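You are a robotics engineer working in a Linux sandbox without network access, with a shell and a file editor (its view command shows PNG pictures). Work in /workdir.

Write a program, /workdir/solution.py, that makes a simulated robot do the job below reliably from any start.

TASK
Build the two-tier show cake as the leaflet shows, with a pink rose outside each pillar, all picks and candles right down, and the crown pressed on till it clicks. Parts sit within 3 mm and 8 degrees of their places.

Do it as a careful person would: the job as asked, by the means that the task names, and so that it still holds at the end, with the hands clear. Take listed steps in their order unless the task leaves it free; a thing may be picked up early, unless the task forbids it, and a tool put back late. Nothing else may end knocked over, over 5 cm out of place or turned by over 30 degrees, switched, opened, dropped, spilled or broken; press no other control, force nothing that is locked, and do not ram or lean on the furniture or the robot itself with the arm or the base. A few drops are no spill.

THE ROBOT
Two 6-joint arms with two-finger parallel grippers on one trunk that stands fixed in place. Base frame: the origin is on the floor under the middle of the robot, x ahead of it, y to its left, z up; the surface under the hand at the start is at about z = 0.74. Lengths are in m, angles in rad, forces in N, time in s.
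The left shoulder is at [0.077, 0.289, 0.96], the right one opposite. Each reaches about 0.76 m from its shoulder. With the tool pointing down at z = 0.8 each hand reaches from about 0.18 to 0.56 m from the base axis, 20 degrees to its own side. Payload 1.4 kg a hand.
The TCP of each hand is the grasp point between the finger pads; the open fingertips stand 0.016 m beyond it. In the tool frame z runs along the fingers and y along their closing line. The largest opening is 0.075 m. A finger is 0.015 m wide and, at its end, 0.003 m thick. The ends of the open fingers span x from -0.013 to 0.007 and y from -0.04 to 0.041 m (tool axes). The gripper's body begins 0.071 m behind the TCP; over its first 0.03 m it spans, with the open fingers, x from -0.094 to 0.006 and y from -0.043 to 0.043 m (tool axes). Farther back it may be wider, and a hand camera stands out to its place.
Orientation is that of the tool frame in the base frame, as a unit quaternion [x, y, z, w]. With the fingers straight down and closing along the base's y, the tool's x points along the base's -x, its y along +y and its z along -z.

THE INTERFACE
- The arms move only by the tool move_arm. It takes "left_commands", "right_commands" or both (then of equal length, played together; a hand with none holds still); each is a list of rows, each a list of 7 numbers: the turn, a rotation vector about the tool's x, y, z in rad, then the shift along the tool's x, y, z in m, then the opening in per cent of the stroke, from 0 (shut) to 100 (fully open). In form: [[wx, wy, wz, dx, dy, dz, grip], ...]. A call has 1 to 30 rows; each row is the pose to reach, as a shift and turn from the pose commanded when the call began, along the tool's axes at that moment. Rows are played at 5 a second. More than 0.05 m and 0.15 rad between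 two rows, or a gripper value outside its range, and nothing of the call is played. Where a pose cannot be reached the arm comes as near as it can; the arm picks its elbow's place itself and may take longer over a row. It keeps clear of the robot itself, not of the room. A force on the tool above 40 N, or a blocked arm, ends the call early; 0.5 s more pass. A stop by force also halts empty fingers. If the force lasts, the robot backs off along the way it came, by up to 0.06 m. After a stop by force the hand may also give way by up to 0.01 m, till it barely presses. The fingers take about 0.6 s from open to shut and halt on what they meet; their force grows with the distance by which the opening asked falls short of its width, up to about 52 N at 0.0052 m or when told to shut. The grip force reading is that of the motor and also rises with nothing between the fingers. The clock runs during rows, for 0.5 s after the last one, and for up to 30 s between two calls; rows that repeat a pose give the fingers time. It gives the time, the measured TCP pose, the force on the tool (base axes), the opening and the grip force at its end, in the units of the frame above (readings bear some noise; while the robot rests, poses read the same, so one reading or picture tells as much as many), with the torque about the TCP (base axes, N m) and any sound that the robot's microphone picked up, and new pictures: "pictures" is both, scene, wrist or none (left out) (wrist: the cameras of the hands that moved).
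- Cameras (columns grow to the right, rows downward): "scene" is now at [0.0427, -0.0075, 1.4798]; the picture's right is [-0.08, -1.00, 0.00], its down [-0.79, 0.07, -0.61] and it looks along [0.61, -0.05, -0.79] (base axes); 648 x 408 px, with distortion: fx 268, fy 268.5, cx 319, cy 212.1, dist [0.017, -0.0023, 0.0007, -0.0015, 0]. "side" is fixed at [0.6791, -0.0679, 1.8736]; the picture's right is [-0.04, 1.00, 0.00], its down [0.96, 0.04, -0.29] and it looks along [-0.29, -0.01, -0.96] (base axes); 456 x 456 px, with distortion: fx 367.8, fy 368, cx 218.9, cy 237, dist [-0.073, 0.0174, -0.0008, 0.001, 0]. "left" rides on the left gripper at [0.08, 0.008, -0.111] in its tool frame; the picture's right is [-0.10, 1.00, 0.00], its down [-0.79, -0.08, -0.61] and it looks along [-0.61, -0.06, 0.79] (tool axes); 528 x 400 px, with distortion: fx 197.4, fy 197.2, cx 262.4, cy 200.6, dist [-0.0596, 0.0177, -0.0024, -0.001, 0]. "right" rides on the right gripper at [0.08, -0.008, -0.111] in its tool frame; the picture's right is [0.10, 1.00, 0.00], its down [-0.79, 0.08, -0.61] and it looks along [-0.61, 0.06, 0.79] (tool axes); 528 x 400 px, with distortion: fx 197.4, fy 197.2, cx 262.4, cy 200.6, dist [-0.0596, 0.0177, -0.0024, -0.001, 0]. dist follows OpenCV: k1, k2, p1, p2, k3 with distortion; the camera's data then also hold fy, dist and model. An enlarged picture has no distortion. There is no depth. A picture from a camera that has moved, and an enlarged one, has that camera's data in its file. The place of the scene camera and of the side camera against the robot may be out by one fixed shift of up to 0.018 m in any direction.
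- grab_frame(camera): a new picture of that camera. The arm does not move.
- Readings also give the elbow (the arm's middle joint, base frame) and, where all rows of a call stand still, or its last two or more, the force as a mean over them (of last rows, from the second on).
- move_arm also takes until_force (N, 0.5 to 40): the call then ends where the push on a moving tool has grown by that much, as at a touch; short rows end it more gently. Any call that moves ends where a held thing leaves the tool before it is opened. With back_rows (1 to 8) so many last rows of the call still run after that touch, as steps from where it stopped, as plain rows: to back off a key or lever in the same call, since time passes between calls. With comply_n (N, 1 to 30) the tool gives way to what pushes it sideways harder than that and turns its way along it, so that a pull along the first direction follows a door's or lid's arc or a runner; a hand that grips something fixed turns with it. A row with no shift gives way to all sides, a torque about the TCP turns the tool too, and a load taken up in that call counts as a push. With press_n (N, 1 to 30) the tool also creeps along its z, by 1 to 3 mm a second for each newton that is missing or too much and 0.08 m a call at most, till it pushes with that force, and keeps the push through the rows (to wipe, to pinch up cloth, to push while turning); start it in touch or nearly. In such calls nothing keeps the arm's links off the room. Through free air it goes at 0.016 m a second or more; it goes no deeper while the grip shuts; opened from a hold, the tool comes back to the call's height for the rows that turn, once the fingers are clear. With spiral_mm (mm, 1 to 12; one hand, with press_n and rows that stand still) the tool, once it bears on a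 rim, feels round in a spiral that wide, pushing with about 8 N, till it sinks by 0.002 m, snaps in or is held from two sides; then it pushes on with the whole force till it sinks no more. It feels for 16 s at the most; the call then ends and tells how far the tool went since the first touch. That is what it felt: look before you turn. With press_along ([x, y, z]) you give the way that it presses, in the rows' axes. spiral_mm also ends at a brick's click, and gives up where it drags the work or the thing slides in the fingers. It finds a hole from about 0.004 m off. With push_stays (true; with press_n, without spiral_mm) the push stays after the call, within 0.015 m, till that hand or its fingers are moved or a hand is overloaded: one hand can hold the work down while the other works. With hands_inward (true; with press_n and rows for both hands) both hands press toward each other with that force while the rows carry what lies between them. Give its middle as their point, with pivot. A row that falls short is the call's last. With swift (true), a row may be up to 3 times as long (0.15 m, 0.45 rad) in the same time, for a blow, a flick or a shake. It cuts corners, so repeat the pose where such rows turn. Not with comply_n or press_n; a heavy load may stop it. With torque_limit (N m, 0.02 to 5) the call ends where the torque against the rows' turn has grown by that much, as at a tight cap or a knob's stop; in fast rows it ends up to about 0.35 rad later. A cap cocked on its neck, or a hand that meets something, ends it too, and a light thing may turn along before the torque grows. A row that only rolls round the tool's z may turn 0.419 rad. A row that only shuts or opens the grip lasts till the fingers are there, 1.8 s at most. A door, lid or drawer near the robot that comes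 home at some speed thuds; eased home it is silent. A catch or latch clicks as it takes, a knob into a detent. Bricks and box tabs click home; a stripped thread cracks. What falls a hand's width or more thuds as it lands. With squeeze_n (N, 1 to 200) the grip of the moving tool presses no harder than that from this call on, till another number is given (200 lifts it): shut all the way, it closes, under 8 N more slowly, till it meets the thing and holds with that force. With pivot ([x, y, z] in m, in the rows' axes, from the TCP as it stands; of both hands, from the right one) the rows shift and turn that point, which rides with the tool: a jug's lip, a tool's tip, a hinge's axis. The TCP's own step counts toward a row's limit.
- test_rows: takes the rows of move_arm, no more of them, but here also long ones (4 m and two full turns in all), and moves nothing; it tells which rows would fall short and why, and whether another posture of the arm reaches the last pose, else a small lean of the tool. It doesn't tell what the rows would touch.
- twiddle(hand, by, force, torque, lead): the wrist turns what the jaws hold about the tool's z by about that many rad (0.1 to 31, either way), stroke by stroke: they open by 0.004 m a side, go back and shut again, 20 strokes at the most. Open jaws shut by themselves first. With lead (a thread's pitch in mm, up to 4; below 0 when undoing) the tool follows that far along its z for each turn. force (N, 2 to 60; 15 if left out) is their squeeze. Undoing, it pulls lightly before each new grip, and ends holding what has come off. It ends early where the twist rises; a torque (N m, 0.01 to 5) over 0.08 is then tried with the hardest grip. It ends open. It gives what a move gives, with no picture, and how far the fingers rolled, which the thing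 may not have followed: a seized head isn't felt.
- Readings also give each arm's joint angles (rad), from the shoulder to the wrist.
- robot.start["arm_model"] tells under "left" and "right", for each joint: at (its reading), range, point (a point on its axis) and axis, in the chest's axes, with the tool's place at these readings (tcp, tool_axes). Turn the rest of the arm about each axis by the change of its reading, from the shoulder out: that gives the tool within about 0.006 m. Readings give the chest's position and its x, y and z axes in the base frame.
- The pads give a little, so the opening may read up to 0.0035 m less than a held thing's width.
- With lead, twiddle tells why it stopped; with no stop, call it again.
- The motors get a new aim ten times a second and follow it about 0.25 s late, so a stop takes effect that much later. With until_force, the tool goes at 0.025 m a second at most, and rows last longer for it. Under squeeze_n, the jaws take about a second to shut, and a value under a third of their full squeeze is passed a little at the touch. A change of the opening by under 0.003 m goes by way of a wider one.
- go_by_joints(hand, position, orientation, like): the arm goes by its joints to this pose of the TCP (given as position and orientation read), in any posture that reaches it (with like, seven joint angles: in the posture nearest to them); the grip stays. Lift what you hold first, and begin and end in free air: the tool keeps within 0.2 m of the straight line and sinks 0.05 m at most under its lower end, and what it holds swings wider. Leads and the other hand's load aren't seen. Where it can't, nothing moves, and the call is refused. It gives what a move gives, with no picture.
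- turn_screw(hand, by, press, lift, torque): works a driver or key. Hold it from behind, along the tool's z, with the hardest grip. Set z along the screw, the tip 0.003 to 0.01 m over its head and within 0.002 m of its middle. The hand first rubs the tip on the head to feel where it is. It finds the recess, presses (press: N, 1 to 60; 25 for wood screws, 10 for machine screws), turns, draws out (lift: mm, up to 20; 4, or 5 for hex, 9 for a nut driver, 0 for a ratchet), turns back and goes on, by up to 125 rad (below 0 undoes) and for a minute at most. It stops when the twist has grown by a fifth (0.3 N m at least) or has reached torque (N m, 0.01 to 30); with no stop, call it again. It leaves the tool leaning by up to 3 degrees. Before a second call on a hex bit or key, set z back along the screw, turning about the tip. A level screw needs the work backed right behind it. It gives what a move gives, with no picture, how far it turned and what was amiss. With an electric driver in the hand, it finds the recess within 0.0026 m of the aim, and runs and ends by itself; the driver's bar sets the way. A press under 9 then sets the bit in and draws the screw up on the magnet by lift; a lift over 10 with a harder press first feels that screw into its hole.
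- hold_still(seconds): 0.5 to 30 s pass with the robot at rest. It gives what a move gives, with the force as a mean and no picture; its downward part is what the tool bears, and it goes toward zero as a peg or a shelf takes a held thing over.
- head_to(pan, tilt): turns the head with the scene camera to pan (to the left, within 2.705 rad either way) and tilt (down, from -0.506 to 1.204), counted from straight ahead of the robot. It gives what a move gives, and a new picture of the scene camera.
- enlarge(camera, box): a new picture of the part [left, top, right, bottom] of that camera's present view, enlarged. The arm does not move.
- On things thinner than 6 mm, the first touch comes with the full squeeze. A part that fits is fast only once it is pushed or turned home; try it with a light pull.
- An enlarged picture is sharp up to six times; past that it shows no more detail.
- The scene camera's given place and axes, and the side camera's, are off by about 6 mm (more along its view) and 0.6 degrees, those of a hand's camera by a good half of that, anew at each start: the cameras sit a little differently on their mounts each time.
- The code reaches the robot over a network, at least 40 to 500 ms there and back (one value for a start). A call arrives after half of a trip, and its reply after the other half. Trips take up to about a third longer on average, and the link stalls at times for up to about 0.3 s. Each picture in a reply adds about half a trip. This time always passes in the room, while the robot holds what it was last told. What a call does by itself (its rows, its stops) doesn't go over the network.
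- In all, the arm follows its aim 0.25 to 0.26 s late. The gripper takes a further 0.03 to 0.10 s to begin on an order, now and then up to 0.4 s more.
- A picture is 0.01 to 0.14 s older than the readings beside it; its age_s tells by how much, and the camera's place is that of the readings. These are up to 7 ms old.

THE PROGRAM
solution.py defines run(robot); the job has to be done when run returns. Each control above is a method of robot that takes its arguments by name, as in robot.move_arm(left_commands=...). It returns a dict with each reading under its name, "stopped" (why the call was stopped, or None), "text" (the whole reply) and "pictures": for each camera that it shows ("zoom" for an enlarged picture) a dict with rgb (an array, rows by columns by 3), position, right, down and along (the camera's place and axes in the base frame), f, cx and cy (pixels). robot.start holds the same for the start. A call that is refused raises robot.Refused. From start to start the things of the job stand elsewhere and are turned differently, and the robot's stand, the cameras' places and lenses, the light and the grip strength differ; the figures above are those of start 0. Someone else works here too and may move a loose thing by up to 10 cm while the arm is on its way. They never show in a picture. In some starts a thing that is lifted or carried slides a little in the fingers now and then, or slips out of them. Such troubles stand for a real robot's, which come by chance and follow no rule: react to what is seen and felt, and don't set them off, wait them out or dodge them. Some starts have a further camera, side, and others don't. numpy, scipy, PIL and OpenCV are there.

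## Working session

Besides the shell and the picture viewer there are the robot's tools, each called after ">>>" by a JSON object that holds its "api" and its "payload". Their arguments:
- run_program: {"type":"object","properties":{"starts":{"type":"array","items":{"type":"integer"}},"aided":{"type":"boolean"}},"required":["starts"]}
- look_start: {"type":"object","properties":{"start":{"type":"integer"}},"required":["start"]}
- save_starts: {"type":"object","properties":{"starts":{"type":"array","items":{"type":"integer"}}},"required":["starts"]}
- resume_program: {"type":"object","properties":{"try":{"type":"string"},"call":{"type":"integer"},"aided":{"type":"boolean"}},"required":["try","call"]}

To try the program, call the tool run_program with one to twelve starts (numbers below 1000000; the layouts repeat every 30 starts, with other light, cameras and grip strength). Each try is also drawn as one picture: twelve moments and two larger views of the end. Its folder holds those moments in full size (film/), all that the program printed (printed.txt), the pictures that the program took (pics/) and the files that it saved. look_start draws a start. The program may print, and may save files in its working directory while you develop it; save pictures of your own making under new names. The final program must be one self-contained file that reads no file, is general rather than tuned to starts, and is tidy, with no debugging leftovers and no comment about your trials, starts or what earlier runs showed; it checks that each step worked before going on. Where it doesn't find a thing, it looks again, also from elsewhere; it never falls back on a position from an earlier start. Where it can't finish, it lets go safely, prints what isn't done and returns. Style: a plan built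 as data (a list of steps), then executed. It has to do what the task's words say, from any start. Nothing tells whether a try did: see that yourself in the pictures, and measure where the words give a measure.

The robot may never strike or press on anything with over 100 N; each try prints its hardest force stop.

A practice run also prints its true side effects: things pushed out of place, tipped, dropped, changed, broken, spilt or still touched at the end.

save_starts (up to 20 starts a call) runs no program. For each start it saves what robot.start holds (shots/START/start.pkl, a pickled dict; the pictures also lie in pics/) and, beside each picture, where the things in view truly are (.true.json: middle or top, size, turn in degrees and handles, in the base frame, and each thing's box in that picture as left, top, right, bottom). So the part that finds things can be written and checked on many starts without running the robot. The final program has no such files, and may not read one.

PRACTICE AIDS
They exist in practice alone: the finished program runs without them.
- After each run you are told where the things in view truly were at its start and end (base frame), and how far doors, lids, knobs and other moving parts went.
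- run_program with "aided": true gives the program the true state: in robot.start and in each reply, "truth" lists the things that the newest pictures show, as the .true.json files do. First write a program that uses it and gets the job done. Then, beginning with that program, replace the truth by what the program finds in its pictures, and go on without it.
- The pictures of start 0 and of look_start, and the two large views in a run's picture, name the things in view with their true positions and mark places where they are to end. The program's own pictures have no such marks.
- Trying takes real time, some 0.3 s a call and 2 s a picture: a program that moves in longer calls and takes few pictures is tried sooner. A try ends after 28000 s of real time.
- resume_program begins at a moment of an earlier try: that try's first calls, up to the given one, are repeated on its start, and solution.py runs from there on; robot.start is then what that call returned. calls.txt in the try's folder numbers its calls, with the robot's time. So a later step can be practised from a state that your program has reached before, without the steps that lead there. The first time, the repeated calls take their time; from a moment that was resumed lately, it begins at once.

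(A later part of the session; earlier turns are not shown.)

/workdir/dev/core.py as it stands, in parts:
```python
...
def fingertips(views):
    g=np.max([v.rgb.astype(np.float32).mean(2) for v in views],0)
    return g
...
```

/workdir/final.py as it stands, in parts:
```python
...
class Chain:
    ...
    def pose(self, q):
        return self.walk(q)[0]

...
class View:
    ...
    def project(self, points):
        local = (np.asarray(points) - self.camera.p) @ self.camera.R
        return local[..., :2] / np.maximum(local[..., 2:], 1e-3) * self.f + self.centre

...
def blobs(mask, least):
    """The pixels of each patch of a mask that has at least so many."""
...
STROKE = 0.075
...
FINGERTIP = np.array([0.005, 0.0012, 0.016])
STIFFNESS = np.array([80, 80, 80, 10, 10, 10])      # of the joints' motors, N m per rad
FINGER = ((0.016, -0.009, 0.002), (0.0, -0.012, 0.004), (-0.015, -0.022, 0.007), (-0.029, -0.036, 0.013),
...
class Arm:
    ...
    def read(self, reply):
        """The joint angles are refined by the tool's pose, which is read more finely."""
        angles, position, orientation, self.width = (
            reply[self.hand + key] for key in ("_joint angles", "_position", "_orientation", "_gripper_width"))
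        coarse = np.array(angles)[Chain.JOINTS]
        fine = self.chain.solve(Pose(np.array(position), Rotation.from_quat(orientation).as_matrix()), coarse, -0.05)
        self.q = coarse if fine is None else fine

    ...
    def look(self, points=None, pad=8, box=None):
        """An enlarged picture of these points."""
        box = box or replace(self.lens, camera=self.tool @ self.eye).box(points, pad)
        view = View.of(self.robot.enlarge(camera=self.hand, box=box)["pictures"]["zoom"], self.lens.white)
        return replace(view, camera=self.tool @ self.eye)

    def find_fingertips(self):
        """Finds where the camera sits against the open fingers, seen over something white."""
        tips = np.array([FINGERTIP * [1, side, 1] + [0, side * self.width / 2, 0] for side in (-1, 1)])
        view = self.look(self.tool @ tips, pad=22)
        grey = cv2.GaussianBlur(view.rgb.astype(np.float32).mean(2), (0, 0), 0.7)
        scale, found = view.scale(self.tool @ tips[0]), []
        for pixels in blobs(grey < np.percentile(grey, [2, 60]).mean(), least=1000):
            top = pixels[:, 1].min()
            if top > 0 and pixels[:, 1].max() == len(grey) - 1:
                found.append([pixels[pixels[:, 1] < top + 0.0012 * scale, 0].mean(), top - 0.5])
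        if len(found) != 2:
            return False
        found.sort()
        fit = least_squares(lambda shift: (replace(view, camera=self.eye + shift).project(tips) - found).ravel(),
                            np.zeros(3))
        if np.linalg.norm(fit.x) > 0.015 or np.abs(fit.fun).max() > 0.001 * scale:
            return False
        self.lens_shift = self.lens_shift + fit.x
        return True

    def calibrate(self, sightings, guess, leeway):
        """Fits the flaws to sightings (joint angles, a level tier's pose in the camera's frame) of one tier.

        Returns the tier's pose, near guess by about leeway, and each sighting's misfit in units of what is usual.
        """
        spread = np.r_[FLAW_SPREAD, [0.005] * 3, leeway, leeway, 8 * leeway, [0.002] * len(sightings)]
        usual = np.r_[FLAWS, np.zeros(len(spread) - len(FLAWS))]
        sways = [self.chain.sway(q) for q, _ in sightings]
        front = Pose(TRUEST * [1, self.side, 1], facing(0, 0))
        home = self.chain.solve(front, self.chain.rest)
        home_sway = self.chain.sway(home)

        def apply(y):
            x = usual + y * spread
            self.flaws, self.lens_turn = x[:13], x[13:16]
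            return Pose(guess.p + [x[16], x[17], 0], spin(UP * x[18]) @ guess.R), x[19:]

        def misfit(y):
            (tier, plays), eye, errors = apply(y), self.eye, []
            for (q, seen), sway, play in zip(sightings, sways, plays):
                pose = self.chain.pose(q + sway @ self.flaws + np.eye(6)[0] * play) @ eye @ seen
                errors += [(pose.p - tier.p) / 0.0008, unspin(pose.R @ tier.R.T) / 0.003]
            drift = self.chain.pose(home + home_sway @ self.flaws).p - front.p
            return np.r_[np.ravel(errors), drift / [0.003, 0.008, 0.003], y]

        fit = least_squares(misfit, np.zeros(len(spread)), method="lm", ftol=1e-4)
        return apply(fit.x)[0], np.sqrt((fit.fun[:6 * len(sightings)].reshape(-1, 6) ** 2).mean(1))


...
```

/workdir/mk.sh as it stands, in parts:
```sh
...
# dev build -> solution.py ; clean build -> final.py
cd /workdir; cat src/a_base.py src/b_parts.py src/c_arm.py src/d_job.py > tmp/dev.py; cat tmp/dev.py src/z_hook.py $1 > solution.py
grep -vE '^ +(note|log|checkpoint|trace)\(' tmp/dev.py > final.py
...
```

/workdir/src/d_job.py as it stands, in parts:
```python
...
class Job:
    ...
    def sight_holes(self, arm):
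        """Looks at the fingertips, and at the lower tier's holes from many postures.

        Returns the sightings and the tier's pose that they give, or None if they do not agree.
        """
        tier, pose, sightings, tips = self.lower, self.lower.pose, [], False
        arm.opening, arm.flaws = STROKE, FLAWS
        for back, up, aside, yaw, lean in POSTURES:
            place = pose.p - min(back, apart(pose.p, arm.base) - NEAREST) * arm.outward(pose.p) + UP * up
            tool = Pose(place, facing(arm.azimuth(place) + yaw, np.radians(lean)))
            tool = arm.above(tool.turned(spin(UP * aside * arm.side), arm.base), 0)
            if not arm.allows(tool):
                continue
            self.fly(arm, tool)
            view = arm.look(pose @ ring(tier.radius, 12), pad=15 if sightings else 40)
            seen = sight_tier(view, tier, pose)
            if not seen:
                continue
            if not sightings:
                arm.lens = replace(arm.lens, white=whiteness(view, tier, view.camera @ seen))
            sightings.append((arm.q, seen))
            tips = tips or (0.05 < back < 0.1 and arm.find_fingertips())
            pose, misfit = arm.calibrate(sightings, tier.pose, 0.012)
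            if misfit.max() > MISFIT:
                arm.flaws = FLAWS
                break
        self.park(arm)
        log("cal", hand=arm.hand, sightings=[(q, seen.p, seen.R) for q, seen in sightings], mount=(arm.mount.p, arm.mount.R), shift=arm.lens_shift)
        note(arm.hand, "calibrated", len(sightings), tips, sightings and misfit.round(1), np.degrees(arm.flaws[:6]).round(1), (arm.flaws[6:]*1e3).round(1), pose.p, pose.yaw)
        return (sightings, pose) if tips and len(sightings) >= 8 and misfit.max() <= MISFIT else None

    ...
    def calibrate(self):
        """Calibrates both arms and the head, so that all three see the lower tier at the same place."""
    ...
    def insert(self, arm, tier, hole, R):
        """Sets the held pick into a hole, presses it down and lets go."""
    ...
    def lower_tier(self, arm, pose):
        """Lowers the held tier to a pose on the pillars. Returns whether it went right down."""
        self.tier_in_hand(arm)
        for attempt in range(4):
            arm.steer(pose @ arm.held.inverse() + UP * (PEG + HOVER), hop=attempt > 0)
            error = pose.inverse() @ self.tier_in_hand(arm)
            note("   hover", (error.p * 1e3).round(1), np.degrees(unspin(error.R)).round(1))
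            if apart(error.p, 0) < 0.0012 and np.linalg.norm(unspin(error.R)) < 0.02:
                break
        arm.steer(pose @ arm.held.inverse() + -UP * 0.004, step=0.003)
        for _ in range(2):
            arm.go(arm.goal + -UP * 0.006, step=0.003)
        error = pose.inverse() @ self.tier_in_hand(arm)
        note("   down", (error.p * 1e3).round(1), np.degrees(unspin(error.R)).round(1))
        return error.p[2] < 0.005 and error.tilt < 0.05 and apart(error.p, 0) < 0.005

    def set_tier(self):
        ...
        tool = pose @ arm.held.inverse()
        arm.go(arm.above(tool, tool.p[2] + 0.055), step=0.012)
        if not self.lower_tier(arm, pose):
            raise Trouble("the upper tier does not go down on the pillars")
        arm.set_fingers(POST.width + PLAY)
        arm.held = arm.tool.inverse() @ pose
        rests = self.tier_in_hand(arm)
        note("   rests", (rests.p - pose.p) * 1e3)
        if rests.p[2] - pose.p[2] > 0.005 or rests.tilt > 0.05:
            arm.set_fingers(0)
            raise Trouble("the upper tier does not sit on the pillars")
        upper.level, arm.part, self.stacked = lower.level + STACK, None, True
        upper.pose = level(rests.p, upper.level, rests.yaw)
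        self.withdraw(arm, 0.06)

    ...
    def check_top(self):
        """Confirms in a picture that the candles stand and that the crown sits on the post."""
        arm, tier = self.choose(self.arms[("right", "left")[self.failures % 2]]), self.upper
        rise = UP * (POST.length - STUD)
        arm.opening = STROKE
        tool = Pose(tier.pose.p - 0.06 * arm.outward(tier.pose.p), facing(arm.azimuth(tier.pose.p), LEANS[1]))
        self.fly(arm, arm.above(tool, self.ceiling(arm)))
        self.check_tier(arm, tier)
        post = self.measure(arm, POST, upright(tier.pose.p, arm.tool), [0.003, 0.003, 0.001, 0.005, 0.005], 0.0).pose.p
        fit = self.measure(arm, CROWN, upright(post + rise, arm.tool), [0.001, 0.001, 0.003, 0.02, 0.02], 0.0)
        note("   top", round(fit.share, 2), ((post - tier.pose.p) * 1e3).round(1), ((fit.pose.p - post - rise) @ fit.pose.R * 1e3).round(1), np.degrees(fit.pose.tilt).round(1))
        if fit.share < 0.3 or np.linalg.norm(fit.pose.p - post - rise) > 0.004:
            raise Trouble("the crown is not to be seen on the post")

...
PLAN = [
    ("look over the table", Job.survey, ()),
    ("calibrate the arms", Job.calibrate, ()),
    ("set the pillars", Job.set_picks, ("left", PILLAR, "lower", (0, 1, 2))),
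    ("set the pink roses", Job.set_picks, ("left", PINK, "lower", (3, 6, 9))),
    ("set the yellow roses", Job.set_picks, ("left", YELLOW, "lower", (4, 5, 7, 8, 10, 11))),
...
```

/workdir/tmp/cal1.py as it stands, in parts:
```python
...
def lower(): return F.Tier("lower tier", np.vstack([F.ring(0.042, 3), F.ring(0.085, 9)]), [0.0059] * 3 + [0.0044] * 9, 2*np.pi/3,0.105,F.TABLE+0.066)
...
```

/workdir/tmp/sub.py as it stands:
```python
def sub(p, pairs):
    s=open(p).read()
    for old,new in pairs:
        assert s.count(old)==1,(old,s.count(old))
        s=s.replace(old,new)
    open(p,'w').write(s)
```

View /workdir/tmp/a.png

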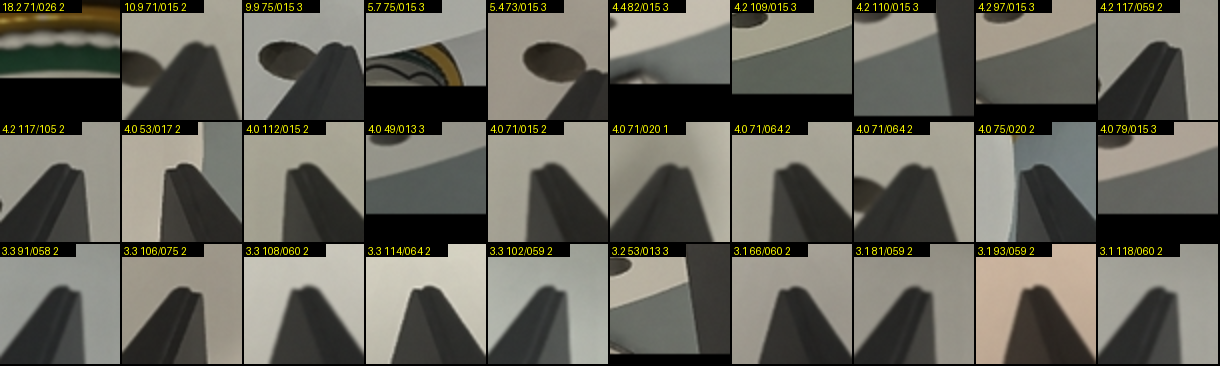

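```bash
cd /workdir && cp final.py keep/final_038.py && cp -r src keep/src_038 && grep -n "def sight_holes" -A32 src/d_job.py && python - <<'EOF'
import sys; sys.path.insert(0,'tmp')
from sub import sub
s=open('src/c_arm.py').read()
a=s.index('    def find_fingertips(self):'); b=s.index('    def calibrate(self, sightings')
new='''    def fingertips(self, width):
        return np.array([FINGERTIP * [1, side, 1] + [0, side * width / 2, 0] for side in (-1, 1)])

    def look_at_fingers(self):
        """A view of the open fingertips, in the tool's frame and the same at every posture."""
        box = replace(self.lens, camera=self.mount).box(self.fingertips(STROKE), pad=24)
        return replace(self.look(box=box), camera=self.mount)

    def place_lens(self, views):
        """Finds where the camera sits against the fingers, which alone are dark in all of some views of them."""
        view, tips = views[-1], self.fingertips(self.width)
        grey = cv2.GaussianBlur(np.max([each.rgb.mean(2) for each in views], 0), (0, 0), 0.7)
        scale, points = view.scale(tips[0]), []
        for pixels in blobs(grey < np.percentile(grey, [2, 60]).mean(), least=1000):
            top = pixels[:, 1].min()
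            end = pixels[pixels[:, 1] < top + 0.0012 * scale, 0]
            if top > 0 and pixels[:, 1].max() == len(grey) - 1 and np.ptp(end) < 0.0055 * scale:
                points.append([end.mean(), top - 0.5])
        if len(points) < 2:
            return False
        found = [min(points, key=lambda point: np.linalg.norm(point - tip)) for tip in view.project(tips)]
        fit = least_squares(lambda shift: (replace(view, camera=self.eye + shift).project(tips) - found).ravel(),
                            np.zeros(3))
        shift = self.lens_shift + fit.x
        if np.linalg.norm(shift @ self.mount.R / LENS_LEEWAY) > 1 or np.abs(fit.fun).max() > 0.001 * scale:
            return False
        self.lens_shift = shift
        return True

'''
open('src/c_arm.py','w').write(s[:a]+new+s[b:])
sub('src/c_arm.py',[("STIFFNESS = np.array(","LENS_LEEWAY = np.array([0.014, 0.014, 0.032])       # the most that a camera sits off its place, along its own axes\nSTIFFNESS = np.array(")])
sub('src/d_job.py',[
("tier, pose, sightings, tips = self.lower, self.lower.pose, [], False","tier, pose, sightings, fingers, placed = self.lower, self.lower.pose, [], [], False"),
("            tips = tips or (0.05 < back < 0.1 and arm.find_fingertips())\n",
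 "            if not placed and (fingers or back < 0.1):\n                fingers.append(arm.look_at_fingers())\n                placed = len(fingers) > 2 and arm.place_lens(fingers)\n"),
("len(sightings), tips, sightings and","len(sightings), len(fingers), placed, (arm.lens_shift @ arm.mount.R * 1e3).round(1).tolist(), sightings and"),
("if tips and len(sightings) >= 8","if placed and len(sightings) >= 8"),
("return error.p[2] < 0.005 and error.tilt","return error.p[2] < 0.006 and error.tilt"),
("if rests.p[2] - pose.p[2] > 0.005 or","if rests.p[2] - pose.p[2] > 0.006 or"),
("np.linalg.norm(fit.pose.p - post - rise) > 0.004","np.linalg.norm(fit.pose.p - post - rise) > 0.005"),
])
EOF
cat > tmp/calonly.py <<'EOF'
_SKIP = tuple(n for n, _, _ in PLAN[2:])
_note0 = note
def note(*a, **k):
    _note0(*a, **k)
    if len(a) > 1 and a[1] == 'calibrated': _print(*a[:7])
EOF
./mk.sh tmp/calonly.py; diff keep/final_038.py final.py; awk 'length>120' final.py
```

```text
149:    def sight_holes(self, arm):
150-        """Looks at the fingertips, and at the lower tier's holes from many postures.
151-
152-        Returns the sightings and the tier's pose that they give, or None if they do not agree.
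153-        """
154-        tier, pose, sightings, tips = self.lower, self.lower.pose, [], False
155-        arm.opening, arm.flaws = STROKE, FLAWS
156-        for back, up, aside, yaw, lean in POSTURES:
157-            place = pose.p - min(back, apart(pose.p, arm.base) - NEAREST) * arm.outward(pose.p) + UP * up
158-            tool = Pose(place, facing(arm.azimuth(place) + yaw, np.radians(lean)))
159-            tool = arm.above(tool.turned(spin(UP * aside * arm.side), arm.base), 0)
160-            if not arm.allows(tool):
161-                continue
162-            self.fly(arm, tool)
163-            view = arm.look(pose @ ring(tier.radius, 12), pad=15 if sightings else 40)
164-            seen = sight_tier(view, tier, pose)
165-            if not seen:
166-                continue
167-            if not sightings:
168-                arm.lens = replace(arm.lens, white=whiteness(view, tier, view.camera @ seen))
169-            sightings.append((arm.q, seen))
170-            tips = tips or (0.05 < back < 0.1 and arm.find_fingertips())
171-            pose, misfit = arm.calibrate(sightings, tier.pose, 0.012)
172-            if misfit.max() > MISFIT:
173-                arm.flaws = FLAWS
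174-                break
175-        self.park(arm)
176-        log("cal", hand=arm.hand, sightings=[(q, seen.p, seen.R) for q, seen in sightings], mount=(arm.mount.p, arm.mount.R), shift=arm.lens_shift)
177-        note(arm.hand, "calibrated", len(sightings), tips, sightings and misfit.round(1), np.degrees(arm.flaws[:6]).round(1), (arm.flaws[6:]*1e3).round(1), pose.p, pose.yaw)
178-        return (sightings, pose) if tips and len(sightings) >= 8 and misfit.max() <= MISFIT else None
179-
180-    def calibrate_arm(self, arm):
181-        """Returns sightings of the lower tier at rest, the tier's pose by them, and its pose as the head sees it."""
580a581
> LENS_LEEWAY = np.array([0.014, 0.014, 0.032])       # the most that a camera sits off its place, along its own axes
791,796c792,804
<     def find_fingertips(self):
<         """Finds where the camera sits against the open fingers, seen over something white."""
<         tips = np.array([FINGERTIP * [1, side, 1] + [0, side * self.width / 2, 0] for side in (-1, 1)])
<         view = self.look(self.tool @ tips, pad=22)
<         grey = cv2.GaussianBlur(view.rgb.astype(np.float32).mean(2), (0, 0), 0.7)
<         scale, found = view.scale(self.tool @ tips[0]), []
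---
>     def fingertips(self, width):
>         return np.array([FINGERTIP * [1, side, 1] + [0, side * width / 2, 0] for side in (-1, 1)])
> 
>     def look_at_fingers(self):
>         """A view of the open fingertips, in the tool's frame and the same at every posture."""
>         box = replace(self.lens, camera=self.mount).box(self.fingertips(STROKE), pad=24)
>         return replace(self.look(box=box), camera=self.mount)
> 
>     def place_lens(self, views):
>         """Finds where the camera sits against the fingers, which alone are dark in all of some views of them."""
>         view, tips = views[-1], self.fingertips(self.width)
>         grey = cv2.GaussianBlur(np.max([each.rgb.mean(2) for each in views], 0), (0, 0), 0.7)
>         scale, points = view.scale(tips[0]), []
799,801c807,810
<             if top > 0 and pixels[:, 1].max() == len(grey) - 1:
<                 found.append([pixels[pixels[:, 1] < top + 0.0012 * scale, 0].mean(), top - 0.5])
<         if len(found) != 2:
---
>             end = pixels[pixels[:, 1] < top + 0.0012 * scale, 0]
>             if top > 0 and pixels[:, 1].max() == len(grey) - 1 and np.ptp(end) < 0.0055 * scale:
>                 points.append([end.mean(), top - 0.5])
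>         if len(points) < 2:
803c812
<         found.sort()
---
>         found = [min(points, key=lambda point: np.linalg.norm(point - tip)) for tip in view.project(tips)]
806c815,816
<         if np.linalg.norm(fit.x) > 0.015 or np.abs(fit.fun).max() > 0.001 * scale:
---
>         shift = self.lens_shift + fit.x
>         if np.linalg.norm(shift @ self.mount.R / LENS_LEEWAY) > 1 or np.abs(fit.fun).max() > 0.001 * scale:
808c818
<         self.lens_shift = self.lens_shift + fit.x
---
>         self.lens_shift = shift
990c1000
<         tier, pose, sightings, tips = self.lower, self.lower.pose, [], False
---
>         tier, pose, sightings, fingers, placed = self.lower, self.lower.pose, [], [], False
1006c1016,1018
<             tips = tips or (0.05 < back < 0.1 and arm.find_fingertips())
---
>             if not placed and (fingers or back < 0.1):
>                 fingers.append(arm.look_at_fingers())
>                 placed = len(fingers) > 2 and arm.place_lens(fingers)
1012c1024
<         return (sightings, pose) if tips and len(sightings) >= 8 and misfit.max() <= MISFIT else None
---
>         return (sightings, pose) if placed and len(sightings) >= 8 and misfit.max() <= MISFIT else None
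1495c1507
<         return error.p[2] < 0.005 and error.tilt < 0.05 and apart(error.p, 0) < 0.005
---
>         return error.p[2] < 0.006 and error.tilt < 0.05 and apart(error.p, 0) < 0.005
1523c1535
<         if rests.p[2] - pose.p[2] > 0.005 or rests.tilt > 0.05:
---
>         if rests.p[2] - pose.p[2] > 0.006 or rests.tilt > 0.05:
1573c1585
<         if fit.share < 0.3 or np.linalg.norm(fit.pose.p - post - rise) > 0.004:
---
>         if fit.share < 0.3 or np.linalg.norm(fit.pose.p - post - rise) > 0.005:
```

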